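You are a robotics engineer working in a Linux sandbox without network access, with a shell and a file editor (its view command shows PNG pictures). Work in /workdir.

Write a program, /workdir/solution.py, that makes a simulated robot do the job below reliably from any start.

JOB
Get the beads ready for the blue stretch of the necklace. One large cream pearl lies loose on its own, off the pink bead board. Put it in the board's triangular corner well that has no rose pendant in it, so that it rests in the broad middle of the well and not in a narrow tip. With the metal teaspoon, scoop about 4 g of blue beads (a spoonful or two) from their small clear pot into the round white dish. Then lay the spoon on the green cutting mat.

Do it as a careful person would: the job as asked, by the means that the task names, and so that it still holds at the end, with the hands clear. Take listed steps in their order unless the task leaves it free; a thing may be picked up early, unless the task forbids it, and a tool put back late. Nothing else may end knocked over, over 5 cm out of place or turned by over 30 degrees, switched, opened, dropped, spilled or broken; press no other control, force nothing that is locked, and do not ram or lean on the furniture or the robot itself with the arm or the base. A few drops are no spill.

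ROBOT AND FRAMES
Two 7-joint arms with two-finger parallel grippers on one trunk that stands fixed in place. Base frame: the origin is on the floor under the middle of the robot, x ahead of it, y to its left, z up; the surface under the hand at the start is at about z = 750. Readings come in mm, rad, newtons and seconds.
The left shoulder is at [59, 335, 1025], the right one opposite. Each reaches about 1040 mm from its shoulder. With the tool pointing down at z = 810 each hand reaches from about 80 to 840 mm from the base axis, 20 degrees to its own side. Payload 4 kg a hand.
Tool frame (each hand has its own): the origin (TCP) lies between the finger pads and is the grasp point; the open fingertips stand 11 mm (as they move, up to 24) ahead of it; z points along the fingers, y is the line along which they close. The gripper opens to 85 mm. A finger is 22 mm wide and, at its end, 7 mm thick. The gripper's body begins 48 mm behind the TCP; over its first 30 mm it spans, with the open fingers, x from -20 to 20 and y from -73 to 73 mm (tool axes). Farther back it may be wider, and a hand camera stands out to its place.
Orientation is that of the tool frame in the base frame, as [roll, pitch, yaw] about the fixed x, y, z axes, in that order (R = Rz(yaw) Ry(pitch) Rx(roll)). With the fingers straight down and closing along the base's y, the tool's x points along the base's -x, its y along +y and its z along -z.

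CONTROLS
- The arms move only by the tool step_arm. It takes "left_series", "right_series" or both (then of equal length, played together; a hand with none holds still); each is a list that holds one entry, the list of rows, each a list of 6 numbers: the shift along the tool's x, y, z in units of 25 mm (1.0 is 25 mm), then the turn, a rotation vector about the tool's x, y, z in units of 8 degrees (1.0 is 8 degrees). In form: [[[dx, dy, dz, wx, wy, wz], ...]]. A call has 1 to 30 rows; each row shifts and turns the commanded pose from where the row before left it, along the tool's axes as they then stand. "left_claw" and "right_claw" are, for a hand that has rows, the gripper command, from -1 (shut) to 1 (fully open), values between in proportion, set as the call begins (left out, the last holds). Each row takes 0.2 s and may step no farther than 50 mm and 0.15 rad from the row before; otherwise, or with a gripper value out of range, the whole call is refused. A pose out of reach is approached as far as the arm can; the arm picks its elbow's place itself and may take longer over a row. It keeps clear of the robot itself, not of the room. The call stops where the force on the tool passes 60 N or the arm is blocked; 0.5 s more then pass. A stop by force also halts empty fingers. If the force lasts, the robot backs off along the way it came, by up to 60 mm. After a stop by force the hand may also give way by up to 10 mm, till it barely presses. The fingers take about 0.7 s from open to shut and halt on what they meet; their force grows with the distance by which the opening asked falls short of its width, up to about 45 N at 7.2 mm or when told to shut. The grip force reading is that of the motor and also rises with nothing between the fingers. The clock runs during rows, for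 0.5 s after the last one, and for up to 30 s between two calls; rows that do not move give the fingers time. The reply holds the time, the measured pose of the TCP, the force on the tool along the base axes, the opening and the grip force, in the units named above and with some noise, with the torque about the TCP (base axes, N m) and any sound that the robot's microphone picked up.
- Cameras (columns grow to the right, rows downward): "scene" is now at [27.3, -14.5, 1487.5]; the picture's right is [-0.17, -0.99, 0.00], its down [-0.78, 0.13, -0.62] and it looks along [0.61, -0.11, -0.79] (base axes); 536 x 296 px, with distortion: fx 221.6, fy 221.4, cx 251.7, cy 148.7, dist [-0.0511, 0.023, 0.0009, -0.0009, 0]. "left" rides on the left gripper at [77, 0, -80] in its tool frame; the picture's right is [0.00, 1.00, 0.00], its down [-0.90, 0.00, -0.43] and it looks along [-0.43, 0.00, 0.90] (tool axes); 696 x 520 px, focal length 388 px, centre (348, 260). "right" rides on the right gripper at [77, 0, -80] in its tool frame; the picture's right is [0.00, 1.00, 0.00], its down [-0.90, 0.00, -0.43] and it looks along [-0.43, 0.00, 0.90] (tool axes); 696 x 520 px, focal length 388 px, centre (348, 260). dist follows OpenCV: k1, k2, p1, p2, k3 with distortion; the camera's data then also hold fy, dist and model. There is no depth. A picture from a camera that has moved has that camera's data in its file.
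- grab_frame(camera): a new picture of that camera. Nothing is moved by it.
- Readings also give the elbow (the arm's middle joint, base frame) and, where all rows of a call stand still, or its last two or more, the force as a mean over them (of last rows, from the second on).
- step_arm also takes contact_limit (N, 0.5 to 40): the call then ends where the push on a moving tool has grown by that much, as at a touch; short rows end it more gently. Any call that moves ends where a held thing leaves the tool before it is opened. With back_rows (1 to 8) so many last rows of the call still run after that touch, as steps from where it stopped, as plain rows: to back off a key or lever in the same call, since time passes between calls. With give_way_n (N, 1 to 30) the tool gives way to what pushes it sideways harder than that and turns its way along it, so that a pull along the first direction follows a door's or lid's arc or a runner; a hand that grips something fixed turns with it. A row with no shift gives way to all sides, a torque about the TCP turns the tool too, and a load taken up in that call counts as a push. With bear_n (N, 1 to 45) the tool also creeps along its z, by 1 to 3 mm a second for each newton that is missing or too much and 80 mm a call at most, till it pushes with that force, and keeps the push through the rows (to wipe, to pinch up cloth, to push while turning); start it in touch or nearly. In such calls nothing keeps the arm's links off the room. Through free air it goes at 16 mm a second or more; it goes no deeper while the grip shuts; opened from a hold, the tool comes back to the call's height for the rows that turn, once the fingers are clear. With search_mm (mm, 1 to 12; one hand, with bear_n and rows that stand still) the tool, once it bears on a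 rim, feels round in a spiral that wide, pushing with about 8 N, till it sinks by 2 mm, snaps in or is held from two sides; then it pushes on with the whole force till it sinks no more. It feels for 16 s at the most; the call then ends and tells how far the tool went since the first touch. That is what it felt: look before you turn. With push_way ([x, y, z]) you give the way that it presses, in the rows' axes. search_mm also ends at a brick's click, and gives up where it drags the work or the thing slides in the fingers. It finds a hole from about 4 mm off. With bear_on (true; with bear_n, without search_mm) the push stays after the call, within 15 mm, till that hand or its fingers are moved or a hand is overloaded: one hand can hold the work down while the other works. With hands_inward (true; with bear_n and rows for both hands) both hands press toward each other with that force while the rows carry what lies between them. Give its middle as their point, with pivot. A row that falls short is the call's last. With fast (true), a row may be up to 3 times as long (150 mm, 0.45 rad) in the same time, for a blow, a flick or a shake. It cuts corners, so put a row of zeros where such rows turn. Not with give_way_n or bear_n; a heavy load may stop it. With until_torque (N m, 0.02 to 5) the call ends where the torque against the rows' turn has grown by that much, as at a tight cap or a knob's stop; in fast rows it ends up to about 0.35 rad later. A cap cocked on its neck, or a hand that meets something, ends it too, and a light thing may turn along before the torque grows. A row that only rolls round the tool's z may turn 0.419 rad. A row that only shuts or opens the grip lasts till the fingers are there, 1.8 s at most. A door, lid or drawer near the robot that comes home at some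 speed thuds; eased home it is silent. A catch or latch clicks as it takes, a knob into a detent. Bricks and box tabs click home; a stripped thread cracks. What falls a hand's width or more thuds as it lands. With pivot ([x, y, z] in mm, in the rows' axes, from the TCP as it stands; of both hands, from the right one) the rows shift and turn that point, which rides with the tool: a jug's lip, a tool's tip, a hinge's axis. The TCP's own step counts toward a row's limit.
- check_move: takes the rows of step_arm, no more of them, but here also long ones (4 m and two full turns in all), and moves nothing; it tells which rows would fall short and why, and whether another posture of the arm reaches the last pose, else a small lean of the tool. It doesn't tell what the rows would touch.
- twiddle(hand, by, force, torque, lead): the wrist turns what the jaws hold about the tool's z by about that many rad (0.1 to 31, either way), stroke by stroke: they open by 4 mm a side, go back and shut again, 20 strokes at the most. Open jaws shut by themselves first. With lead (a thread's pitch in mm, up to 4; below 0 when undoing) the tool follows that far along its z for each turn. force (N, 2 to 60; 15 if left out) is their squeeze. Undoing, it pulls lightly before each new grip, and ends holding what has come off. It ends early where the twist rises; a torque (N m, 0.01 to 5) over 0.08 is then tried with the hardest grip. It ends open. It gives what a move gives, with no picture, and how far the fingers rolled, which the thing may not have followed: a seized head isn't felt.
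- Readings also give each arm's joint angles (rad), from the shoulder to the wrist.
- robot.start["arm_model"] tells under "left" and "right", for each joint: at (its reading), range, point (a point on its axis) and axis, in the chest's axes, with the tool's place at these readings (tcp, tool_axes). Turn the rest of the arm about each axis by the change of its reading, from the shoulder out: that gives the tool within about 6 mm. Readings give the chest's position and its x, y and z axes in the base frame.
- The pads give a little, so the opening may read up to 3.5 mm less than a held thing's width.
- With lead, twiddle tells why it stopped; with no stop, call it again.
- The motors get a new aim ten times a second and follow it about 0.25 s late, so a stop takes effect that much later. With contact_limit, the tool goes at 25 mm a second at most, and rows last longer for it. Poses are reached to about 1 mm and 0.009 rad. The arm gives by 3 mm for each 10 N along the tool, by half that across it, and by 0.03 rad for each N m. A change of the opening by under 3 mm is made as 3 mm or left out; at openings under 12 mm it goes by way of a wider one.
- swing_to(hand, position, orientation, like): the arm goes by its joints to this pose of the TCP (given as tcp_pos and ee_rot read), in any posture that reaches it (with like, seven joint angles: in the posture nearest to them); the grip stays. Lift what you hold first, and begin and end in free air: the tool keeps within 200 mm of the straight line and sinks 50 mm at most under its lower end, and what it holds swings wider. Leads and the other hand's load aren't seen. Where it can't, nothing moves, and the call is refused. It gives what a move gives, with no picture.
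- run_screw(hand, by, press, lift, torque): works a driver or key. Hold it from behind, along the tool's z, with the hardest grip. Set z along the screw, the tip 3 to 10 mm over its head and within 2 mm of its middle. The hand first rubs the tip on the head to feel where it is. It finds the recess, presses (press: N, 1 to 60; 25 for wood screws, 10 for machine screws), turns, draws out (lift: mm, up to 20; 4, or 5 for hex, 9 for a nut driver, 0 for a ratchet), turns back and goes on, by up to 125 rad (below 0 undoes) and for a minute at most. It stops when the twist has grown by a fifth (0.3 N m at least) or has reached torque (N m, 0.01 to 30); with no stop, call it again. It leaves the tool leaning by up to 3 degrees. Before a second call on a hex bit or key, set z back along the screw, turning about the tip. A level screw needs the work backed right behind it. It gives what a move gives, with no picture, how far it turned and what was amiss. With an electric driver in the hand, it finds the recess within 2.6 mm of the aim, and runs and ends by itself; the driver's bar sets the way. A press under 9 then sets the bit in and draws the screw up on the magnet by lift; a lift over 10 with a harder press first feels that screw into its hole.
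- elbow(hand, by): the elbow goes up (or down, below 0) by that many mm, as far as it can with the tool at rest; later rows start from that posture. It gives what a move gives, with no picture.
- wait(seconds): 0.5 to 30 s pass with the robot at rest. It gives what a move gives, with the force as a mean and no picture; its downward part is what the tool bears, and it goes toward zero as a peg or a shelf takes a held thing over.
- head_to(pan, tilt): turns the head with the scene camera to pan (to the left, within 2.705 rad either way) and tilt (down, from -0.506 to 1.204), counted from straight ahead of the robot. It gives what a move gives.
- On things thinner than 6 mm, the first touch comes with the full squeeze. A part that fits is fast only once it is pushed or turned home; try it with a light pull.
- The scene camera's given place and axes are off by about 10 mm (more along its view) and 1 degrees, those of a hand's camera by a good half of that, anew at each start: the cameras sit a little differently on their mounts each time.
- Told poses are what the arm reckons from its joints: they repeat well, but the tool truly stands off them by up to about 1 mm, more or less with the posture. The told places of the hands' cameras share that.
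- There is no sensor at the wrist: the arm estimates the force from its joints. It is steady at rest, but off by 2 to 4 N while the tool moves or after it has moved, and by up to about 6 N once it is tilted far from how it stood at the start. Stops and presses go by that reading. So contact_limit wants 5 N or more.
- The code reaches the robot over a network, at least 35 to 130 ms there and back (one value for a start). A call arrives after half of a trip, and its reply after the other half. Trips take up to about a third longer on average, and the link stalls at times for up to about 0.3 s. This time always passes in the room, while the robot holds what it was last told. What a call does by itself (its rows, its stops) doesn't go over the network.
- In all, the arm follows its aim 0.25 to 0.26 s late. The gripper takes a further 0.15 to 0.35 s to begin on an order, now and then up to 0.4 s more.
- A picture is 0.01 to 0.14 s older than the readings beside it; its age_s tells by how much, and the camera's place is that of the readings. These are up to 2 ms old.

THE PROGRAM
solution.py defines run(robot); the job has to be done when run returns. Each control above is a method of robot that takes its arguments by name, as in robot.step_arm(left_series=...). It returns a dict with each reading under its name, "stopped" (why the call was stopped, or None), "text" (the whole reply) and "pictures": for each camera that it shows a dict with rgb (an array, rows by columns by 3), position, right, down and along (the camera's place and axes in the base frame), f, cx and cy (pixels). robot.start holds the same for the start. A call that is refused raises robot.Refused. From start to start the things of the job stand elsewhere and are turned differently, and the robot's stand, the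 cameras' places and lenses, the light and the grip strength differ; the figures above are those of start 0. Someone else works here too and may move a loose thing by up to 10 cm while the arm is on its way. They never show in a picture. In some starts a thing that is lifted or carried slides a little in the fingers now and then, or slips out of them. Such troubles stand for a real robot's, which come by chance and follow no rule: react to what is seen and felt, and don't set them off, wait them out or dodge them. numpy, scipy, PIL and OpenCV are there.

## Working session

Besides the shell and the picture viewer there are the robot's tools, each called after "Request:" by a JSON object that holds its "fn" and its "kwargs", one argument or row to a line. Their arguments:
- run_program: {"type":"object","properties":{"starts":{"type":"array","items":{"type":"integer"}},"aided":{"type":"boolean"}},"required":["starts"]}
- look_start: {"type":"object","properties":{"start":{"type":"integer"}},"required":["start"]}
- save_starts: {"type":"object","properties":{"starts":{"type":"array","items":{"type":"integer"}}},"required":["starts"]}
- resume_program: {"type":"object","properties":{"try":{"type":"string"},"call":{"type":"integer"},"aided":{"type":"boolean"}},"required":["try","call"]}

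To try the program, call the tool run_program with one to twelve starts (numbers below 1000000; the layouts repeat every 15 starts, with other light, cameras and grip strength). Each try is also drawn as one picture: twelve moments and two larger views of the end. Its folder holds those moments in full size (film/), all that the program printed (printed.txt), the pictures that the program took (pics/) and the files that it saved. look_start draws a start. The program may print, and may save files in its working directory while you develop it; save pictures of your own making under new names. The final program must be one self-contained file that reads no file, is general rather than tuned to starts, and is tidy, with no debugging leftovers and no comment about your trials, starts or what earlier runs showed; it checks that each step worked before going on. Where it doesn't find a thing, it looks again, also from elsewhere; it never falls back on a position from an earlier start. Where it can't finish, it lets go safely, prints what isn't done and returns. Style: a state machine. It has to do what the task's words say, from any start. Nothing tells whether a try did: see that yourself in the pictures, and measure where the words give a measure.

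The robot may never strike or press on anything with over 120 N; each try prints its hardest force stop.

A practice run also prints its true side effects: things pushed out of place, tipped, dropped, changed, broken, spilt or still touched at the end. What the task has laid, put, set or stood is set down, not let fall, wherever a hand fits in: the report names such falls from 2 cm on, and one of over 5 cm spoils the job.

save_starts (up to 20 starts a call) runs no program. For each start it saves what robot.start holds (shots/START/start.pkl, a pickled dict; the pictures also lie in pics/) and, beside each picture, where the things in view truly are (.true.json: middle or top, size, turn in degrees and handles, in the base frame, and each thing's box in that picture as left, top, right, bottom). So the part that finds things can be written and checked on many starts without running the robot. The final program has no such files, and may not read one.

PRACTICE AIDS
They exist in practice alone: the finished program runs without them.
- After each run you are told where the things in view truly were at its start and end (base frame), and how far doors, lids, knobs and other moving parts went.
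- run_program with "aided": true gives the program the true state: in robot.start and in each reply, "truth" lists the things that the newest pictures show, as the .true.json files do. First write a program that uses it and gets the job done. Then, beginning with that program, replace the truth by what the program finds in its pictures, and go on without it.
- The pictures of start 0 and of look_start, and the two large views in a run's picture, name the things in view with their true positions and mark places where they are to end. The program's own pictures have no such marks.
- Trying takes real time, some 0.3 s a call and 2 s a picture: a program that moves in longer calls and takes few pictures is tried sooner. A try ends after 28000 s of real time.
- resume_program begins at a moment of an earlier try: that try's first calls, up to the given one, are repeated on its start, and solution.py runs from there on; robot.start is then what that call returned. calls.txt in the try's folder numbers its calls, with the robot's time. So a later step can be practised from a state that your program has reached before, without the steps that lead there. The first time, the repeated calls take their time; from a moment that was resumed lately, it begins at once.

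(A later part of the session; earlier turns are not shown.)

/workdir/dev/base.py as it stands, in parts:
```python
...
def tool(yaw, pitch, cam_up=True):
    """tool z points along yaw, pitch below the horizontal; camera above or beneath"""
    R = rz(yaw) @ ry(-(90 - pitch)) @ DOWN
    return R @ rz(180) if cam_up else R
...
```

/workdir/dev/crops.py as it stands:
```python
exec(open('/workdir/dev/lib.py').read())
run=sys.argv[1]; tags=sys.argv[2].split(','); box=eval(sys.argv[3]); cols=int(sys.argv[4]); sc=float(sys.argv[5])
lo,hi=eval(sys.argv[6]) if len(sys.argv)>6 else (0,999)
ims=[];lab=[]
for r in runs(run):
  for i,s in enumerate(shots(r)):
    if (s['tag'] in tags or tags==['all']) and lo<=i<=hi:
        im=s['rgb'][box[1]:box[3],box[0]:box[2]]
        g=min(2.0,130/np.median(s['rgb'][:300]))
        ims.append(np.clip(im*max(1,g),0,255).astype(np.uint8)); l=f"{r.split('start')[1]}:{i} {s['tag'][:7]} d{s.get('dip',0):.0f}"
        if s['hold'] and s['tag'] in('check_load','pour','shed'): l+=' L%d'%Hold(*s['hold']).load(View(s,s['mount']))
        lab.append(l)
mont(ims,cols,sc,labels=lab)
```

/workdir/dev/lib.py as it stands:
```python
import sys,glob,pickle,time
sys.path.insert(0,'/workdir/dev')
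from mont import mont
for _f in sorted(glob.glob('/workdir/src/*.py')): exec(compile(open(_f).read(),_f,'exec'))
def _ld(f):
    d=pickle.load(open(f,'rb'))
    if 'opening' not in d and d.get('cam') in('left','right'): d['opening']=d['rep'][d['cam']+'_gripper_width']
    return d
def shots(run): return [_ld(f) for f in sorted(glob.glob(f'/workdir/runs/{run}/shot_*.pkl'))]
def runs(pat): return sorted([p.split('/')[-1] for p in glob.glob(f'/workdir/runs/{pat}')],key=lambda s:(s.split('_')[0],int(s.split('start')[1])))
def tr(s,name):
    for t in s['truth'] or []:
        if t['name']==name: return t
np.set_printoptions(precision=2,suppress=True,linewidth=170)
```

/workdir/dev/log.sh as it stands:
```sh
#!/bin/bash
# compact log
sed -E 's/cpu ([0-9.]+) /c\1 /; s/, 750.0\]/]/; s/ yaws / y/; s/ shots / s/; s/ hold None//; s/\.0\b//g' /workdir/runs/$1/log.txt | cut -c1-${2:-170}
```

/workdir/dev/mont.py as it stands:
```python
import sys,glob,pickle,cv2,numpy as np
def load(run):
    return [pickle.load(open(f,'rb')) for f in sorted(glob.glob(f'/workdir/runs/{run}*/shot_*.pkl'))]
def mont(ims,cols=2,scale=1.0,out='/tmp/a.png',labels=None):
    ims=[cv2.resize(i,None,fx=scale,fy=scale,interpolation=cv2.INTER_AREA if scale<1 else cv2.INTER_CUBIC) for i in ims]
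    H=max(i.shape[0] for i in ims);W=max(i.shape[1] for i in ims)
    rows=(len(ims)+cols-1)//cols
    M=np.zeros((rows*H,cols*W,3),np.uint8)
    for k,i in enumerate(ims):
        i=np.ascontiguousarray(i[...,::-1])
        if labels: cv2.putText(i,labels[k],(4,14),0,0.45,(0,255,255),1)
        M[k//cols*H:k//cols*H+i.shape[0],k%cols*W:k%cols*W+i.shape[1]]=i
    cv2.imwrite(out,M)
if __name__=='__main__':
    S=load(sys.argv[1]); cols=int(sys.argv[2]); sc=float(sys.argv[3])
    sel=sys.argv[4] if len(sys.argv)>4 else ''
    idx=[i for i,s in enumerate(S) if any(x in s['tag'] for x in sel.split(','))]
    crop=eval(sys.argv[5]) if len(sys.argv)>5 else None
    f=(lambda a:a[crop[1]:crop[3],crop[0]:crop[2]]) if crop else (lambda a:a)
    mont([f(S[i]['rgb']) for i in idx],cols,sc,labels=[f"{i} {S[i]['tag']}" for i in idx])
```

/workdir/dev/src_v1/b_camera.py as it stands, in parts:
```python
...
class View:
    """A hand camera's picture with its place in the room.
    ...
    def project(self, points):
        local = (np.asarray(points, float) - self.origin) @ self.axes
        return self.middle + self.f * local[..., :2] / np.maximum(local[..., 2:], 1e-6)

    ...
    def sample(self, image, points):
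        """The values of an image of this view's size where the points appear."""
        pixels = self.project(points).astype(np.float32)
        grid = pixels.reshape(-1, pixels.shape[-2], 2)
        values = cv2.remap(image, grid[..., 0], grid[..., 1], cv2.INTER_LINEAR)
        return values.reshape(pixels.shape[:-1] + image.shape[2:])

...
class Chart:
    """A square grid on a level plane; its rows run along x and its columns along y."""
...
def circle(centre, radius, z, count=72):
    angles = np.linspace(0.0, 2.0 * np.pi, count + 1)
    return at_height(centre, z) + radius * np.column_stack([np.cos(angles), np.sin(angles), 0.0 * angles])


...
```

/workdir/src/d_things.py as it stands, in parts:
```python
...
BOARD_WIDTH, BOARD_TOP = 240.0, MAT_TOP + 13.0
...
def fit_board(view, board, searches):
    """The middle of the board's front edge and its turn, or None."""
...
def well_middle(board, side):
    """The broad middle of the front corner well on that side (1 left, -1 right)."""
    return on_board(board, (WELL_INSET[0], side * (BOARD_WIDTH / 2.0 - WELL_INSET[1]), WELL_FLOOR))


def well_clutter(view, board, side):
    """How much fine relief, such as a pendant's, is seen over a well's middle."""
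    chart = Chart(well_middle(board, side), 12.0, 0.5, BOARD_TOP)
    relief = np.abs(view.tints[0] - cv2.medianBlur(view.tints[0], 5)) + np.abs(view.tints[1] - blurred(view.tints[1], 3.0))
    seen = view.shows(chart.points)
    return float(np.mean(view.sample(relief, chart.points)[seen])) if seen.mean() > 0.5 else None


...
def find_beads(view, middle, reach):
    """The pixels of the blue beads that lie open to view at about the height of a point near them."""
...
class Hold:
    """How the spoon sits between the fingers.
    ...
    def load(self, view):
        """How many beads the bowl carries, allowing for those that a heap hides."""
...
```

```bash
cd /workdir; dev/log.sh 019_start7 130 | grep -v '  load' | head -90; python3 dev/crops.py 019_start7 choose_well 0,0,696,520 2 1.0 12,13
```

```text
  50.6 survey right c12.4 s12 pot [534.5, -16] w 85.1 beads 0 y[0, 0] dip 0
  62.8 SETBACK the well with the pendant was not made out
  62.8 choose_well right c0.1 s13 pot [534.5, -16] w 85.1 beads 0 y[0, 0] dip 0
  65.9 recover right c0 s13 pot [534.5, -16] w 85.1 beads 0 y[0, 0] dip 0
  67.3 SETBACK the well with the pendant was not made out
  67.3 choose_well right c0.1 s14 pot [534.5, -16] w 85.1 beads 0 y[0, 0] dip 0
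  70.4 recover right c0 s14 pot [534.5, -16] w 85.1 beads 0 y[0, 0] dip 0
  71.7 SETBACK the well with the pendant was not made out
  71.7 choose_well right c0.1 s15 pot [534.5, -16] w 85.1 beads 0 y[0, 0] dip 0
  75 recover right c0 s15 pot [534.5, -16] w 85.1 beads 0 y[0, 0] dip 0
  76.3 SETBACK the well with the pendant was not made out
  76.3 choose_well right c0.1 s16 pot [534.5, -16] w 85.1 beads 0 y[0, 0] dip 0
  79.3 recover right c0 s16 pot [534.5, -16] w 85.1 beads 0 y[0, 0] dip 0
  80.6 SETBACK the well with the pendant was not made out
  80.6 choose_well right c0.1 s17 pot [534.5, -16] w 85.1 beads 0 y[0, 0] dip 0
  83.7 recover right c0 s17 pot [534.5, -16] w 85.1 beads 0 y[0, 0] dip 0
  85 SETBACK the well with the pendant was not made out
  85 choose_well right c0.1 s18 pot [534.5, -16] w 85.1 beads 0 y[0, 0] dip 0
  88.1 recover right c0 s18 pot [534.5, -16] w 85.1 beads 0 y[0, 0] dip 0
  89.3 SETBACK the well with the pendant was not made out
  89.3 choose_well right c0.1 s19 pot [534.5, -16] w 85.1 beads 0 y[0, 0] dip 0
  92.5 recover right c0 s19 pot [534.5, -16] w 85.1 beads 0 y[0, 0] dip 0
  93.7 SETBACK the well with the pendant was not made out
  93.7 choose_well right c0.1 s20 pot [534.5, -16] w 85.1 beads 0 y[0, 0] dip 0
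  96.8 recover right c0 s20 pot [534.5, -16] w 85.1 beads 0 y[0, 0] dip 0
  98.1 SETBACK the well with the pendant was not made out
  98.1 choose_well right c0.1 s21 pot [534.5, -16] w 85.1 beads 0 y[0, 0] dip 0
 101.2 recover right c0 s21 pot [534.5, -16] w 85.1 beads 0 y[0, 0] dip 0
 107 plan_spoon left c0.7 s21 pot [534.5, -16] w 85.1 beads 0 y[0, 0] dip 0
 122 take_spoon left c1.1 s23 pot [534.5, -16] hold [98, 0, 0, 0] w 7.8 beads 0 y[0, 0] dip 0
 122 check_load left c0.1 s24 pot [534.5, -16] hold [98, 0, 0, 0] w 7.8 beads 0 y[0, 0] dip 0
 130.4 aim_at_pot left c0.8 s25 pot [530.1, -11] hold [90.3, 3.5, 0.1, 2.8] w 7 beads 0 y[-105, -105] dip 0
 144.3 scoop left c0 s26 pot [530.1, -11] hold [90.3, 3.5, 0.1, 2.8] w 7 beads 0 y[-105, -105] dip 0
 144.3 check_load left c0.1 s27 pot [530.1, -11] hold [90.3, 3.5, 0.1, 2.8] w 7 beads 0 y[-105, -105] dip 0
 160 pour left c0.2 s29 pot [530.1, -11] hold [90.3, 3.5, 0.1, 2.8] w 7 beads 0 y[-105, -105] dip 0
 162.1    dish 11
 164.4    dish 10
 164.4 weigh left c0.1 s31 pot [530.1, -11] hold [90.3, 3.5, 0.1, 2.8] w 7 beads 11 y[-105, -105] dip 0
 172.9 aim_at_pot left c0.9 s32 pot [529.6, -9.6] hold [88.9, 3.4, -0.1, 0.3] w 7 beads 11 y[-105, -105] dip 0
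 186.6 scoop left c0 s33 pot [529.6, -9.6] hold [88.9, 3.4, -0.1, 0.3] w 6.7 beads 11 y[-105, -105] dip 0
 186.6 check_load left c0.1 s34 pot [529.6, -9.6] hold [88.9, 3.4, -0.1, 0.3] w 6.7 beads 11 y[-105, -105] dip 0
 194.2 shed left c0.1 s35 pot [530.6, -6.6] hold [88.9, 3.4, -0.1, 0.3] w 6.7 beads 11 y[-105, -105] dip 26
 194.2 check_load left c0.1 s36 pot [530.6, -6.6] hold [88.9, 3.4, -0.1, 0.3] w 6.7 beads 11 y[-105, -105] dip 26
 202.7 shed left c0.2 s37 pot [531.1, -5.1] hold [88.9, 3.4, -0.1, 0.3] w 6.7 beads 11 y[-105, -105] dip 30
 202.7 check_load left c0.1 s38 pot [531.1, -5.1] hold [88.9, 3.4, -0.1, 0.3] w 6.7 beads 11 y[-105, -105] dip 30
 211.7 shed left c0.1 s39 pot [532.1, -1.6] hold [88.9, 3.4, -0.1, 0.3] w 6.7 beads 11 y[-105, -105] dip 34
 211.7 check_load left c0.1 s40 pot [532.1, -1.6] hold [88.9, 3.4, -0.1, 0.3] w 6.7 beads 11 y[-105, -105] dip 34
 221 shed left c0.2 s41 pot [533.1, 1.4] hold [88.9, 3.4, -0.1, 0.3] w 6.7 beads 11 y[-105, -105] dip 38
 221 check_load left c0.1 s42 pot [533.1, 1.4] hold [88.9, 3.4, -0.1, 0.3] w 6.7 beads 11 y[-105, -105] dip 38
 236.5 pour left c0.2 s44 pot [533.1, 1.4] hold [88.9, 3.4, -0.1, 0.3] w 6.3 beads 11 y[-105, -120] dip 38
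 238.6    dish 13
 240.9    dish 13
 240.9 weigh left c0.1 s46 pot [533.1, 1.4] hold [88.9, 3.4, -0.1, 0.3] w 6.3 beads 13 y[-105, -120] dip 38
 249.3 aim_at_pot left c0.8 s47 pot [533.3, 9.8] hold [74, 5.2, 0.5, -5.1] w 6.3 beads 13 y[-120, -120] dip 38
 267.9 put_back left c0.1 s47 pot [533.3, 9.8] w 15.9 beads 13 y[-120, -120] dip 38
 271.7 plan_spoon left c1.8 s48 pot [533.3, 9.8] w 85.1 beads 13 y[-120, -120] dip 38
 288.9 SETBACK stopped in row 7 (left hand): the held thing left the tool; the commanded pose is now the measured one
 288.9 take_spoon left c1 s50 pot [533.3, 9.8] hold [98, 0, 0, 0] w 0 beads 13 y[-120, -120] dip 38
 292.2 recover left c0 s50 pot [533.3, 9.8] w 5.9 beads 13 y[-120, -120] dip 38
 295.6 plan_spoon left c1.6 s51 pot [533.3, 9.8] w 85.1 beads 13 y[-120, -120] dip 38
 312.5 take_spoon left c0.8 s53 pot [533.3, 9.8] hold [98, 0, 0, 0] w 7.8 beads 13 y[-120, -120] dip 38
 312.5 check_load left c0.1 s54 pot [533.3, 9.8] hold [98, 0, 0, 0] w 7.8 beads 13 y[-120, -120] dip 38
 321.1 SETBACK the spoon's bowl was not made out
 321.1 aim_at_pot left c0.8 s55 pot [534.1, 9.5] hold [98, 0, 0, 0] w 3 beads 13 y[-105, -105] dip 38
 323.6 recover left c0 s55 pot [534.1, 9.5] hold [98, 0, 0, 0] w 3 beads 13 y[-105, -105] dip 38
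 323.6 check_load left c0.1 s56 pot [534.1, 9.5] hold [98, 0, 0, 0] w 3 beads 13 y[-105, -105] dip 38
 329.9 SETBACK the spoon's bowl was not made out
 329.9 aim_at_pot left c0.9 s57 pot [533.3, 9.5] hold [98, 0, 0, 0] w 3 beads 13 y[-120, -120] dip 38
 332.2 recover left c0 s57 pot [533.3, 9.5] hold [98, 0, 0, 0] w 3 beads 13 y[-120, -120] dip 38
 332.2 check_load left c0.1 s58 pot [533.3, 9.5] hold [98, 0, 0, 0] w 3 beads 13 y[-120, -120] dip 38
 338.1 SETBACK the spoon's bowl was not made out
 338.1 aim_at_pot left c0.8 s59 pot [533.3, 9.8] hold [98, 0, 0, 0] w 3 beads 13 y[-120, -120] dip 38
 338.1 recover left c0 s59 pot [533.3, 9.8] hold [98, 0, 0, 0] w 3 beads 13 y[-120, -120] dip 38
 361.4 put_back left c0.1 s59 pot [533.3, 9.8] w 18.9 beads 13 y[-120, -120] dip 38
 364.8 plan_spoon left c1.7 s60 pot [533.3, 9.8] w 85.1 beads 13 y[-120, -120] dip 38
 381 SETBACK stopped in row 6 (left hand): the held thing left the tool; the commanded pose is now the measured one
 381 take_spoon left c1.1 s62 pot [533.3, 9.8] hold [98, 0, 0, 0] w 0 beads 13 y[-120, -120] dip 38
 384.3 recover left c0 s62 pot [533.3, 9.8] w 5.9 beads 13 y[-120, -120] dip 38
 387.3 plan_spoon left c1.9 s63 pot [533.3, 9.8] w 85.1 beads 13 y[-120, -120] dip 38
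 404.3 take_spoon left c1 s65 pot [533.3, 9.8] hold [98, 0, 0, 0] w 7.8 beads 13 y[-120, -120] dip 38
 404.3 check_load left c0.1 s66 pot [533.3, 9.8] hold [98, 0, 0, 0] w 7.8 beads 13 y[-120, -120] dip 38
 413.4 aim_at_pot left c0.9 s67 pot [533.8, 9.6] hold [98, -1.7, 0.4, 20.3] w 7.8 beads 13 y[-120, -120] dip 38
 427.6 scoop left c0 s68 pot [533.8, 9.6] hold [98, -1.7, 0.4, 20.3] w 3 beads 13 y[-120, -120] dip 0
 427.6 check_load left c0.1 s69 pot [533.8, 9.6] hold [98, -1.7, 0.4, 20.3] w 3 beads 13 y[-120, -120] dip 0
 443.4 pour left c0.2 s71 pot [533.8, 9.6] hold [98, -1.7, 0.4, 20.3] w 3 beads 13 y[-120, -120] dip 0
 445.5    dish 13
 447.7    dish 14
 447.7 weigh left c0.2 s73 pot [533.8, 9.6] hold [98, -1.7, 0.4, 20.3] w 3 beads 14 y[-120, -120] dip 0
 456.1 aim_at_pot left c0.9 s74 pot [540.1, 7] hold [111.1, 15.2, 8.2, 71.8] w 3 beads 14 y[-120, -120] dip 0
 458.4 SETBACK the left hand fell short of its aim
```

View /tmp/a.png

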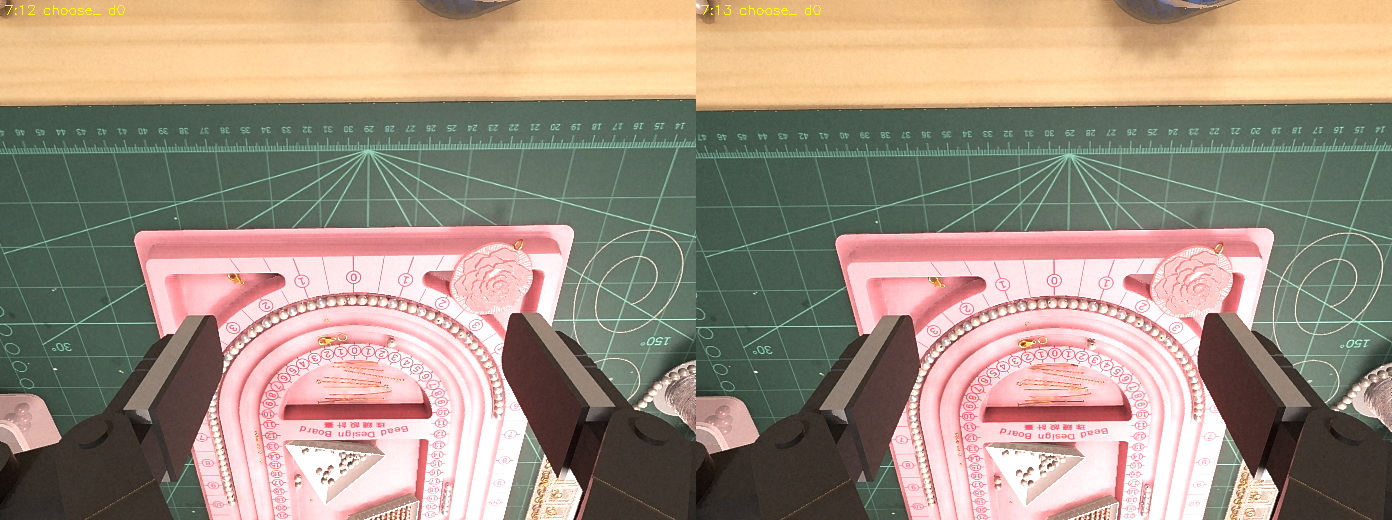

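```bash
cd /workdir; cat > /tmp/w.py <<'E'
exec(open('/workdir/dev/lib.py').read())
ims=[];lab=[]
for r in runs('01[789]_*'):
  for i,s in enumerate(shots(r)):
    if s['tag']=='choose_well':
        v=View(s,s['mount']); b=fit_board(v,s['state']['board'],(20.,8.,3.,2.))
        out=[]
        for side in (1,-1):
            c=Chart(well_middle(b,side),25.0,0.25,BOARD_TOP)
            ims.append(v.sample(v.rgb,c.points)); lab.append(f'{r[1:3]}.{r[9:]} {side}')
            out.append(well_clutter(v,b,side))
        print(r,i,b,np.round(out,4),round(out[0]/out[1],2))
        break
mont(ims,8,0.9,labels=lab)
E
python3 /tmp/w.py
```

```text
018_start5 12 [655.11 -58.48   0.15] [0.04 0.01] 3.74
018_start13 12 [654.06 -58.99   0.32] [0.04 0.01] 4.23
019_start0 12 [704.37 -58.84   0.4 ] [0.05 0.01] 4.16
019_start1 12 [704.94  -8.3    0.39] [0.06 0.01] 4.83
019_start2 12 [604.43  -8.51   0.29] [0.05 0.01] 6.35
019_start3 12 [ 653.61 -109.01    0.5 ] [0.05 0.01] 3.81
019_start4 12 [704.6  -57.45   0.26] [0.05 0.01] 5.19Traceback (most recent call last):
  File "/tmp/w.py", line 12, in <module>
    print(r,i,b,np.round(out,4),round(out[0]/out[1],2))
                ~~~~~~~~^^^^^^^
    return _wrapfunc(a, 'round', decimals=decimals, out=out)
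    return _wrapit(obj, method, *args, **kwds)
    result = getattr(arr, method)(*args, **kwds)
TypeError: unsupported operand type(s) for *: 'NoneType' and 'float'
```

View /tmp/a.png

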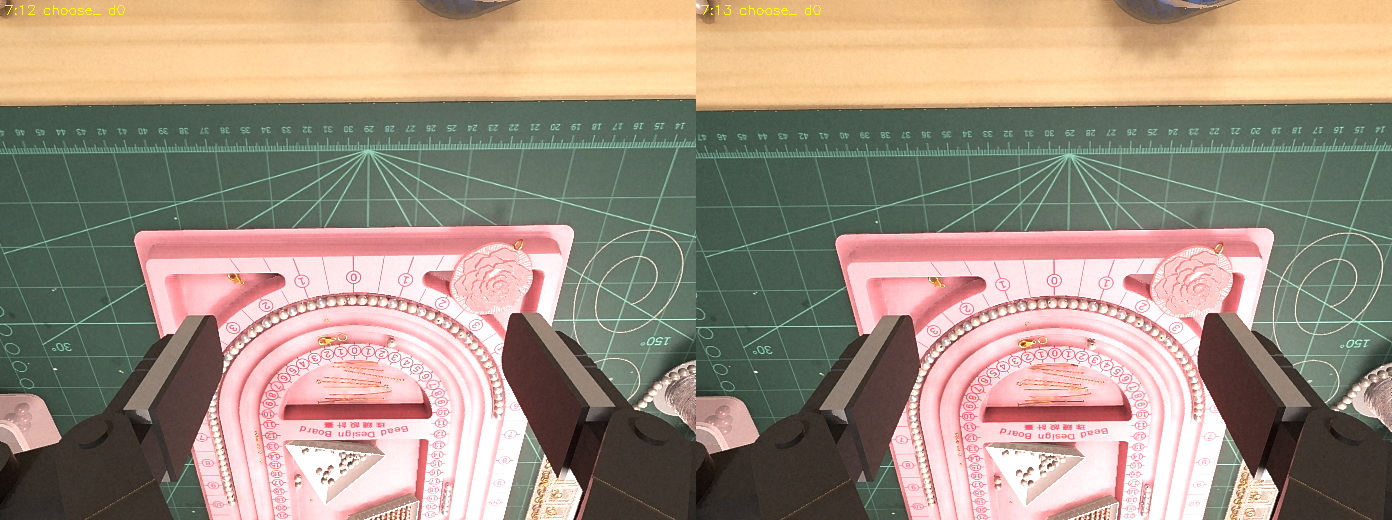

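```bash
cd /workdir; for r in 0 1 2 3 4 7; do echo == $r; grep -h ' check ' runs/019_start$r/log.txt | cut -c1-200 | sed -E 's/[0-9]+ mm//g' | awk '{t=$1; $1=""; print t, $0}' | cut -c1-170 | uniq -f1 -c | head -6; done; head -c 900 runs/019_start7/calls.txt; python3 - <<'E'
exec(open('/workdir/dev/lib.py').read())
s=shots('019_start7')[25]
print(tr(s,'teaspoon'))
E
```

```text
== 0
      1 297.8  check right hand would fall short: row 10, 11 (row 10: the arm would meet the robot's body; short by 184. and 0.297 rad; another posture of the arm reaches the las
      1 297.8  check right hand would fall short: row 10, 11 (row 10: the arm would meet the robot's body; short by 161. and 0.262 rad; another posture of the arm reaches the las
      1 297.8  check right hand would fall short: row 10, 11 (row 10: the arm would meet the robot's body; short by 295. and 0.506 rad; another posture of the arm reaches the las
      2 297.8  check right hand would fall short: row 10, 11 (row 10: the arm would meet the robot's body; short by 248. and 0.89 rad; another posture of the arm reaches the last
      1 297.8  check right hand would fall short: row 10, 11 (row 10: the arm would meet the robot's body; short by 295. and 0.506 rad; another posture of the arm reaches the las
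      2 297.8  check right hand would fall short: row 10, 11 (row 10: the arm would meet the other arm; short by 18. and 0.035 rad; another posture of the arm reaches the last po
== 1
== 2
      1 128.4  check right hand would fall short: row 13, 14 (row 13: the arm would meet the other arm; short by 69. and 0.0 rad; another posture of the arm reaches the last pose
== 3
      1 111.1  check left hand would fall short: row 6, 7, 10, 11 (row 6: the arm would meet the other arm; short by 96. and 0.244 rad; another posture of the arm reaches the las
      1 114.4  check left hand would fall short: row 6, 10 (row 6: the arm would meet the other arm; short by 47. and 0.14 rad; another posture of the arm reaches the last pose)
      2 135.4  check left hand would fall short: row 3, 4, 9, 10 (row 3: the arm would meet the other arm; short by 95. and 0.244 rad; another posture of the arm reaches the last
      2 135.4  check left hand would fall short: row 3, 4, 9 (row 3: the arm would meet the other arm; short by 47. and 0.14 rad; another posture of the arm reaches the last pose
      2 135.4  check left hand would fall short: row 3, 4, 9 (row 3: the arm would meet the other arm; short by 95. and 0.244 rad; another posture of the arm reaches the last pos
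      1 183.0  check left hand would fall short: row 3, 4, 9 (row 3: the arm would meet the other arm; short by 56. and 0.087 rad; another posture of the arm reaches the last pos
== 4
== 7
1 0.1 s check_move
2 1.8 s step_arm
3 1.9 s grab_frame
4 2.2 s check_move
5 3.8 s step_arm
6 4.0 s grab_frame
7 4.4 s check_move
8 8.8 s step_arm
9 9.0 s check_move
10 11.4 s step_arm
11 11.6 s grab_frame
12 11.8 s check_move
13 15.1 s step_arm
14 15.2 s grab_frame
15 15.4 s check_move
16 18.7 s step_arm
17 18.9 s grab_frame
18 19.1 s check_move
19 22.3 s step_arm
20 22.5 s grab_frame
21 22.7 s check_move
22 25.9 s step_arm
23 26.1 s grab_frame
24 27.7 s check_move
25 32.2 s step_arm
26 32.4 s check_move
27 36.2 s step_arm
28 36.3 s grab_frame
29 36.5 s check_move
30 39.8 s step_arm
31 39.9 s grab_frame
32 40.1 s check_move
33 43.4 s step_arm
34 43.5 s grab_frame
35 43.7 s check_move
36 47.0 s step_arm
37 47.1 s grab_frame
38 47.4 s check_move
39 50.6 s step_arm
40 50.8 s grab_frame
41 61.2 s check_move
42 62.8 s step_arm
43 63.0 s grab_frame
44 64.9 s step_arm
45 65.9 s step_arm
46 66.1{'name': 'teaspoon', 'centre': [539.0, 22.0, 886.0], 'size': [140.0, 29.0, 14.0], 'yaw': -107.0, 'tilt': 74, 'foot_top_z': [817.0, 955.0], 'handles': [[540.0, 27.0, 905.0]]}
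```

View /workdir/runs/019_start3/film.png

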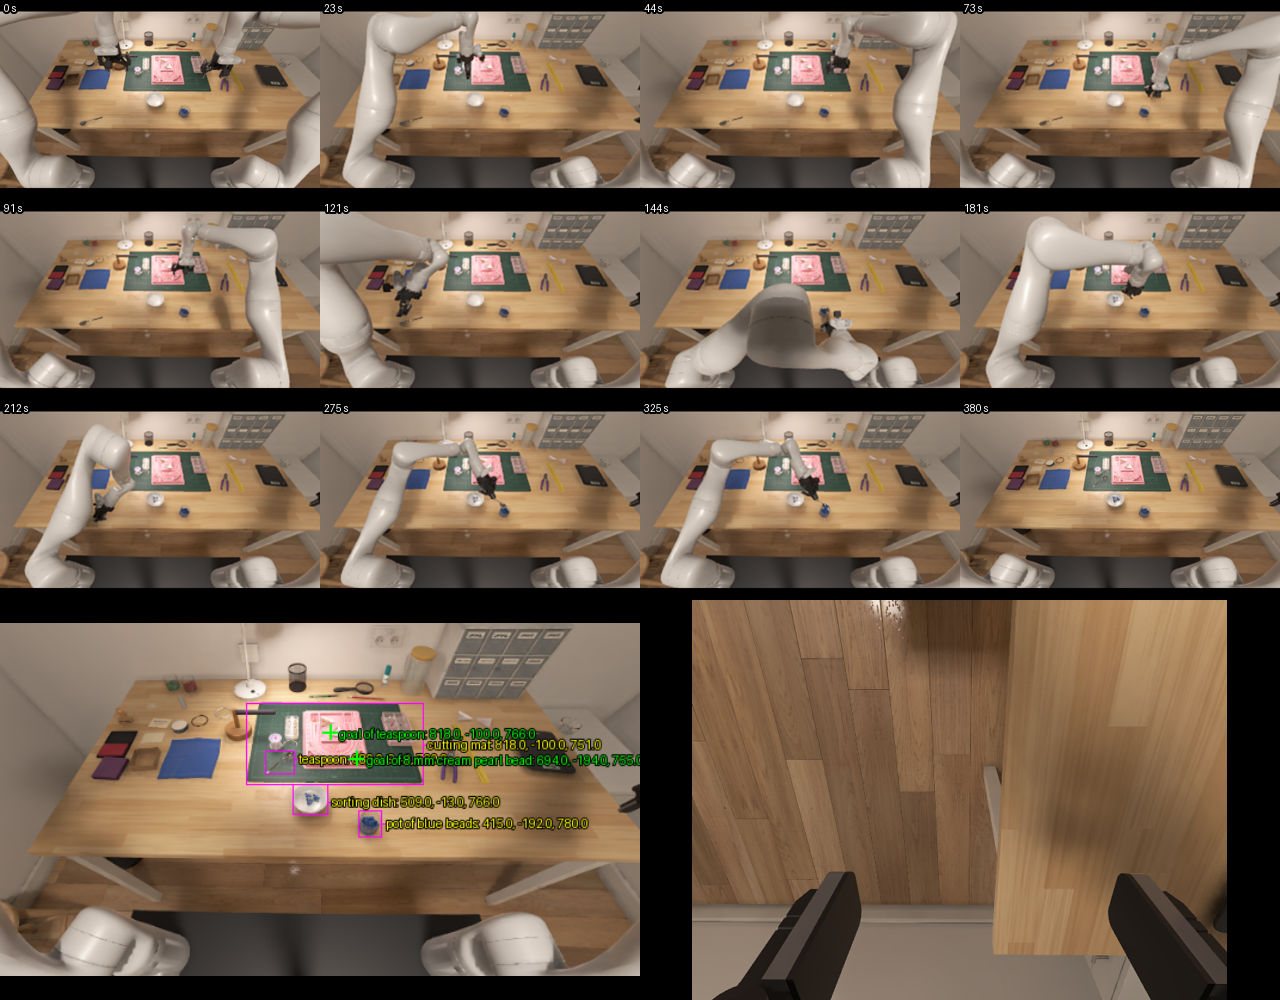

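```bash
cd /workdir; grep -H "left the tool" runs/0*/printed.txt | cut -c1-110; for r in 0 4; do echo == $r; dev/log.sh 019_start$r 125 | grep -v '  load\|  dish\|check_load\| check ' | sed -E 's/ beads/ b/; s/ y\[.*//' | sed -n '5,46p'; done
```

```text
runs/009_start4/printed.txt:  stopped: stopped in row 7 (left hand): the held thing left the tool; the command
runs/010_start4/printed.txt:  stopped: stopped in row 3 (left hand): the held thing left the tool; the command
runs/019_start2/printed.txt:pour: stopped in row 11 (right hand): the held thing left the tool; the commanded 
runs/019_start4/printed.txt:shift_spoon: stopped in row 8 (left hand): the held thing left the tool; the comma
runs/019_start7/printed.txt:take_spoon: stopped in row 7 (left hand): the held thing left the tool; the comman
runs/019_start7/printed.txt:take_spoon: stopped in row 6 (left hand): the held thing left the tool; the comman
== 0
  93 check_pearl right c0.2 s17 pot [597.6, -287.4] w 85.1 b 0
  93 plan_spoon right c0.6 s17 pot [597.6, -287.4] w 85.1 b 0
 110.8 take_spoon right c0.9 s19 pot [597.6, -287.4] hold [98, 0, 0, 0] w 7.8 b 0
 121.2 aim_at_pot right c0.9 s21 pot [592.3, -284.3] hold [95.4, -0.9, 0.2, -0.8] w 7.8 b 0
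 135.2 scoop right c0 s22 pot [592.3, -284.3] hold [95.4, -0.9, 0.2, -0.8] w 7 b 0
 154.9 pour right c0.3 s25 pot [592.3, -284.3] hold [95.4, -0.9, 0.2, -0.8] w 6.7 b 0
 159.2 weigh right c0.1 s27 pot [592.3, -284.3] hold [95.4, -0.9, 0.2, -0.8] w 6.7 b 8
 169 aim_at_pot right c1 s28 pot [590.1, -278.3] hold [82, -2.4, -0, 0.2] w 6.7 b 8
 182.7 scoop right c0 s29 pot [590.1, -278.3] hold [82, -2.4, -0, 0.2] w 6.7 b 8
 190.4 shed right c0.1 s31 pot [590.6, -279.3] hold [82, -2.4, -0, 0.2] w 6.7 b 8
 199.1 shed right c0.2 s33 pot [591.1, -278.8] hold [82, -2.4, -0, 0.2] w 6.7 b 8
 207.8 shed right c0.2 s35 pot [591.1, -278.8] hold [82, -2.4, -0, 0.2] w 6.3 b 8
 225.2 pour right c0.3 s38 pot [591.1, -278.8] hold [82, -2.4, -0, 0.2] w 5.9 b 8
 229.6 weigh right c0.1 s40 pot [591.1, -278.8] hold [82, -2.4, -0, 0.2] w 5.5 b 15
 238.7 SETBACK the spoon's bowl was not made out
 238.7 aim_at_pot right c0.9 s41 pot [589.8, -277.6] hold [82, -2.4, -0, 0.2] w 5.5 b 15
 241.1 recover right c0 s41 pot [589.8, -277.6] hold [82, -2.4, -0, 0.2] w 5.5 b 15
 246.5 aim_at_pot right c0.9 s43 pot [589.6, -276.8] hold [95.7, 3.4, -0.2, -22] w 5.5 b 15
 260.4 scoop right c0 s44 pot [589.6, -276.8] hold [95.7, 3.4, -0.2, -22] w 5.2 b 15
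 265.5 aim_at_pot right c0.7 s46 pot [571.5, -246] hold [95.7, 3.4, -0.2, -22] w 5.2 b 15
 272.9 SETBACK the spoon's bowl was not made out
 272.9 aim_at_pot right c0.9 s47 pot [570.7, -245] hold [95.7, 3.4, -0.2, -22] w 5.2 b 15
 275.4 recover right c0 s47 pot [570.7, -245] hold [95.7, 3.4, -0.2, -22] w 5.2 b 15
 281.3 aim_at_pot right c0.9 s49 pot [571.2, -245.6] hold [98.9, 14.3, -0.2, -55] w 5.2 b 15
 296.5 scoop right c0 s50 pot [571.2, -245.6] hold [98.9, 14.3, -0.2, -55] w 5.2 b 15
 297.8 SETBACK the right hand has no way to go on
 297.8 aim_at_pot right c0.7 s51 pot [571.2, -245.6] hold [98.9, 14.3, -0.2, -55] w 5.2 b 15
 297.8 recover right c0 s51 pot [571.2, -245.6] hold [98.9, 14.3, -0.2, -55] w 5.2 b 15
 300.8 SETBACK the right hand has no way to go on
 300.8 put_back right c0 s51 pot [571.2, -245.6] hold [98.9, 14.3, -0.2, -55] w 5.2 b 15
 300.8 recover right c0 s51 pot [571.2, -245.6] hold [98.9, 14.3, -0.2, -55] w 5.2 b 15
 301.9 SETBACK the right hand has no way to go on
 301.9 put_back right c0 s51 pot [571.2, -245.6] hold [98.9, 14.3, -0.2, -55] w 5.2 b 15
 301.9 recover right c0 s51 pot [571.2, -245.6] hold [98.9, 14.3, -0.2, -55] w 5.2 b 15
 303.3 SETBACK the right hand has no way to go on
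 303.3 put_back right c0 s51 pot [571.2, -245.6] hold [98.9, 14.3, -0.2, -55] w 5.2 b 15
 303.3 recover right c0 s51 pot [571.2, -245.6] hold [98.9, 14.3, -0.2, -55] w 5.2 b 15
 304.5 SETBACK the right hand has no way to go on
 304.5 put_back right c0 s51 pot [571.2, -245.6] hold [98.9, 14.3, -0.2, -55] w 5.2 b 15
 304.5 recover right c0 s51 pot [571.2, -245.6] hold [98.9, 14.3, -0.2, -55] w 5.2 b 15
 305.7 SETBACK the right hand has no way to go on
 305.7 put_back right c0 s51 pot [571.2, -245.6] hold [98.9, 14.3, -0.2, -55] w 5.2 b 15
== 4
  85.3 check_pearl right c0.2 s17 pot [530.5, -142.1] w 85.3 b 0
  85.3 plan_spoon right c1.9 s17 pot [530.5, -142.1] w 85.3 b 0
 108.9 SETBACK stopped in row 8 (left hand): the held thing left the tool; the commanded pose is now the measured one
 108.9 shift_spoon left c1 s18 pot [530.5, -142.1] w 0 b 0
 112.8 recover left c0 s18 pot [530.5, -142.1] w 6.1 b 0
 118.1 plan_spoon left c2.9 s19 pot [530.5, -142.1] w 85.3 b 0
 135.7 SETBACK the fingers missed
 135.7 shift_spoon left c1 s20 pot [530.5, -142.1] w 0 b 0
 139.6 recover left c0 s20 pot [530.5, -142.1] w 6.1 b 0
 149.6 plan_spoon right c1.8 s21 pot [530.5, -142.1] w 85.3 b 0
 152 swing right
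 178.3 take_spoon right c1.1 s23 pot [530.5, -142.1] hold [98, 0, 0, 0] w 7.6 b 0
 186.7 aim_at_pot right c1 s25 pot [531.5, -140.8] hold [97, -1.6, 1.9, 24.2] w 7.6 b 0
 200.2 scoop right c0 s26 pot [531.5, -140.8] hold [97, -1.6, 1.9, 24.2] w 2.9 b 0
 205.4 aim_at_pot right c0.8 s28 pot [534.5, -137.5] hold [103.4, 6.9, 7.3, 68] w 2.9 b 0
 208.1 SETBACK the right hand fell short of its aim
 208.1 scoop right c0 s28 pot [534.5, -137.5] hold [103.4, 6.9, 7.3, 68] w 2.9 b 0
 210.8 recover right c0 s28 pot [534.5, -137.5] w 7.9 b 0
 213.3 swing right
 317.4 SETBACK the spoon is nowhere to be seen
 317.4 plan_spoon left c30.5 s37 pot [534.5, -137.5] w 85.3 b 0
 323.8 recover left c0 s37 pot [534.5, -137.5] w 85.3 b 0
 407.2 SETBACK the spoon is nowhere to be seen
 407.2 plan_spoon right c30.5 s46 pot [534.5, -137.5] w 85.3 b 0
 413.4 recover right c0 s46 pot [534.5, -137.5] w 85.3 b 0
 494.8 SETBACK the spoon is nowhere to be seen
 494.8 plan_spoon left c28.1 s55 pot [534.5, -137.5] w 85.3 b 0
 500.9 recover left c0 s55 pot [534.5, -137.5] w 85.3 b 0
 511.3 swing left
 603.5 SETBACK the spoon is nowhere to be seen
 603.5 plan_spoon right c29 s64 pot [534.5, -137.5] w 85.3 b 0
 609.5 recover right c0 s64 pot [534.5, -137.5] w 85.3 b 0
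 611.2 plan_spoon right c2.8 s65 pot [534.5, -137.5] w 85.3 b 0
 611.2 SETBACK the right hand cannot get there
 611.2 shift_spoon right c0.2 s65 pot [534.5, -137.5] w 85.3 b 0
 617 recover right c0 s65 pot [534.5, -137.5] w 85.3 b 0
 617 plan_spoon right c1.6 s65 pot [534.5, -137.5] w 85.3 b 0
 617 SETBACK the right hand cannot get there
 617 shift_spoon right c0.2 s65 pot [534.5, -137.5] w 85.3 b 0
 621.5 recover right c0 s65 pot [534.5, -137.5] w 85.3 b 0
 621.5 plan_spoon right c0.2 s65 pot [534.5, -137.5] w 85.3 b 0
 621.5 SETBACK the right hand cannot get there
```

```bash
cd /workdir; dev/log.sh 019_start2 150 | grep -v 'check_load\| check ' | sed -E 's/ beads/ b/; s/ y\[.*//' | sed -n '5,22p'; grep -H "" runs/017_start*/printed.txt | cut -c1-150 | head -30; python3 dev/crops.py 019_start2 all 0,0,696,520 3 0.62 21,26
```

```text
  84.1 check_pearl right c0.2 s17 pot [474.2, 70.6] w 85.2 b 0
  84.1 plan_spoon right c0.8 s17 pot [474.2, 70.6] w 85.2 b 0
 101.3 take_spoon right c1 s19 pot [474.2, 70.6] hold [98, 0, 0, 0] w 7.7 b 0
 101.3    load 3
 108.3 SETBACK stopped in row 11 (right hand): the held thing left the tool; the commanded pose is now the measured one
 108.3 pour right c0.1 s20 pot [474.2, 70.6] hold [98, 0, 0, 0] w 0 b 0
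 111.4 recover right c0 s20 pot [474.2, 70.6] w 6 b 0
 128.4 plan_spoon right c2.1 s21 pot [474.2, 70.6] w 85.2 b 0
 147.7 take_spoon right c1 s23 pot [474.2, 70.6] hold [98, 0, 0, 0] w 7.7 b 0
 147.7    load 0
 154.5 aim_at_pot right c0.9 s25 pot [469.3, 73.4] hold [93.8, 3.4, 0.1, 4.4] w 7.7 b 0
 167.9 scoop right c0 s26 pot [469.3, 73.4] hold [93.8, 3.4, 0.1, 4.4] w 7.7 b 0
 167.9    load 14
 182.5    load 0
 182.5 pour right c0.2 s29 pot [469.3, 73.4] hold [93.8, 3.4, 0.1, 4.4] w 7.7 b 0
 184.4    dish 16
 186.5    dish 15
 186.5 weigh right c0.1 s31 pot [469.3, 73.4] hold [93.8, 3.4, 0.1, 4.4] w 7.7 b 16
runs/017_start0/printed.txt:  ! left hand out of reach, approached as far as the arm can: row 7 (row 7: joint 7 at its end (1 is at the shoulder); sho
runs/017_start0/printed.txt:  ! left hand out of reach, approached as far as the arm can: row 1 (row 1: joint 7 at its end (1 is at the shoulder); sho
runs/017_start0/printed.txt:  ! left hand out of reach, approached as far as the arm can: row 1 (row 1: joint 7 at its end (1 is at the shoulder); sho
runs/017_start0/printed.txt:  stopped: stopped in row 6 (right hand): the force on the tool changed by as much as was asked; the 
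runs/017_start0/printed.txt:touch 774.1 [ 600.2 -209.1  775.3] grip 8.1 38.3
runs/017_start0/printed.txt:held 8.1 [  0.1  -0.3 -21.2]
runs/017_start0/printed.txt:  stopped: stopped in row 5 (right hand): the force on the tool changed by as much as was asked; the 
runs/017_start0/printed.txt:well touch [-0.1 -0.5  1.6] 8.1
runs/017_start0/printed.txt:11.8
runs/017_start0/printed.txt:final [ 0. -1.  4.]
runs/017_start1/printed.txt:  ! left hand out of reach, approached as far as the arm can: row 7 (row 7: joint 7 at its end (1 is at the shoulder); sho
runs/017_start1/printed.txt:  ! left hand out of reach, approached as far as the arm can: row 1 (row 1: joint 7 at its end (1 is at the shoulder); sho
runs/017_start1/printed.txt:  ! left hand out of reach, approached as far as the arm can: row 1 (row 1: joint 7 at its end (1 is at the shoulder); sho
runs/017_start1/printed.txt:  ! right hand out of reach, approached as far as the arm can: row 3 (row 3: joint 4 at its end (1 is at the shoulder); sh
runs/017_start1/printed.txt:  stopped: stopped in row 6 (right hand): the force on the tool changed by as much as was asked; the 
runs/017_start1/printed.txt:touch 774.1 [ 599.6 -160.2  775.1] grip 8.0 26.0
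runs/017_start1/printed.txt:held 8.0 [  0.8   0.2 -21.1]
runs/017_start1/printed.txt:  stopped: stopped in row 6 (right hand): the force on the tool changed by as much as was asked; the 
runs/017_start1/printed.txt:well touch [1.  0.  1.3] 8.0
runs/017_start1/printed.txt:12.2
runs/017_start1/printed.txt:final [ 1. -1.  4.]
runs/017_start2/printed.txt:  ! left hand out of reach, approached as far as the arm can: row 9 (row 9: joint 7 at its end (1 is at the shoulder); sho
runs/017_start2/printed.txt:  ! left hand out of reach, approached as far as the arm can: row 1 (row 1: joint 6, 7 at its end (1 is at the shoulder); 
runs/017_start2/printed.txt:  ! left hand out of reach, approached as far as the arm can: row 1 (row 1: joint 6, 7 at its end (1 is at the shoulder); 
runs/017_start2/printed.txt:  stopped: stopped in row 6 (right hand): the force on the tool changed by as much as was asked; the 
runs/017_start2/printed.txt:touch 774.0 [ 500.5 -159.9  775. ] grip 7.9 19.3
runs/017_start2/printed.txt:held 7.9 [ -0.1   0.4 -21.3]
runs/017_start2/printed.txt:  stopped: stopped in row 5 (right hand): the force on the tool changed by as much as was asked; the 
runs/017_start2/printed.txt:well touch [ 0.  -0.3  1.4] 7.9
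runs/017_start2/printed.txt:12.0
```

View /tmp/a.png

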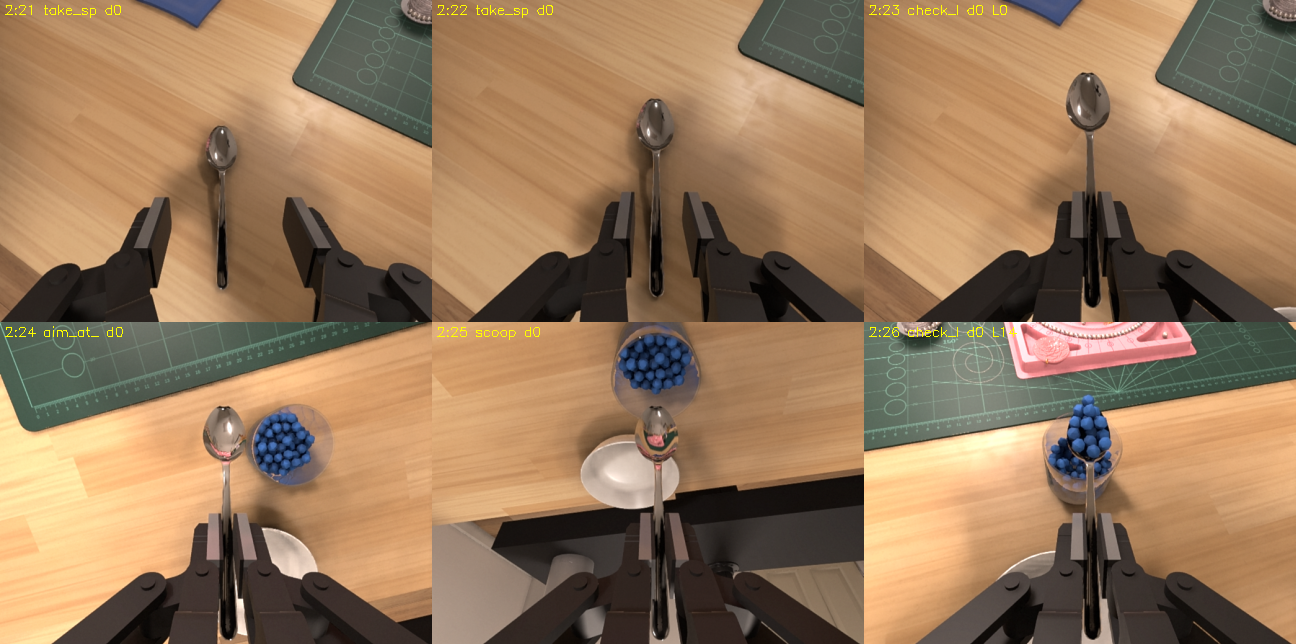

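```bash
cd /workdir; cat > dev/loads.py <<'E'
exec(open('/workdir/dev/lib.py').read())
ims=[];lab=[]
pat=sys.argv[1]; tags=sys.argv[2].split(',')
lo,hi=eval(sys.argv[3]) if len(sys.argv)>3 else (0,999)
for r in runs(pat):
  for i,s in enumerate(shots(r)):
    if s['hold'] and s['tag'] in tags and s['opening']>6.5 and lo<=i<=hi:
        v=View(s,s['mount']); h=Hold(*s['hold'])
        tip,axes=v.tcp+v.tool@h.tip,v.tool@h.axes
        c=v.project(tip-20*axes[:,0]).astype(int)
        im=s['rgb'][max(0,c[1]-62):c[1]+58,c[0]-50:c[0]+50]
        g=max(1,min(2.0,130/np.median(s['rgb'][:300])))
        im=cv2.resize(np.clip(im*g,0,255).astype(np.uint8),None,fx=1.6,fy=1.6,interpolation=cv2.INTER_CUBIC)
        for p in find_beads(v,tip-20*axes[:,0],32.0):
            cv2.circle(im,(int((p[0]-c[0]+50.5)*1.6),int((p[1]-max(0,c[1]-62)+.5)*1.6)),2,(255,255,0),-1)
        ims.append(im); lab.append(f"{r.split('start')[1]}:{i} L{h.load(v)} d{s['dip']:.0f}")
print(len(ims)); mont(ims[:60],10,1.0,labels=lab)
E
python3 dev/loads.py '019_start[12]' check_load
```

```text
43
```

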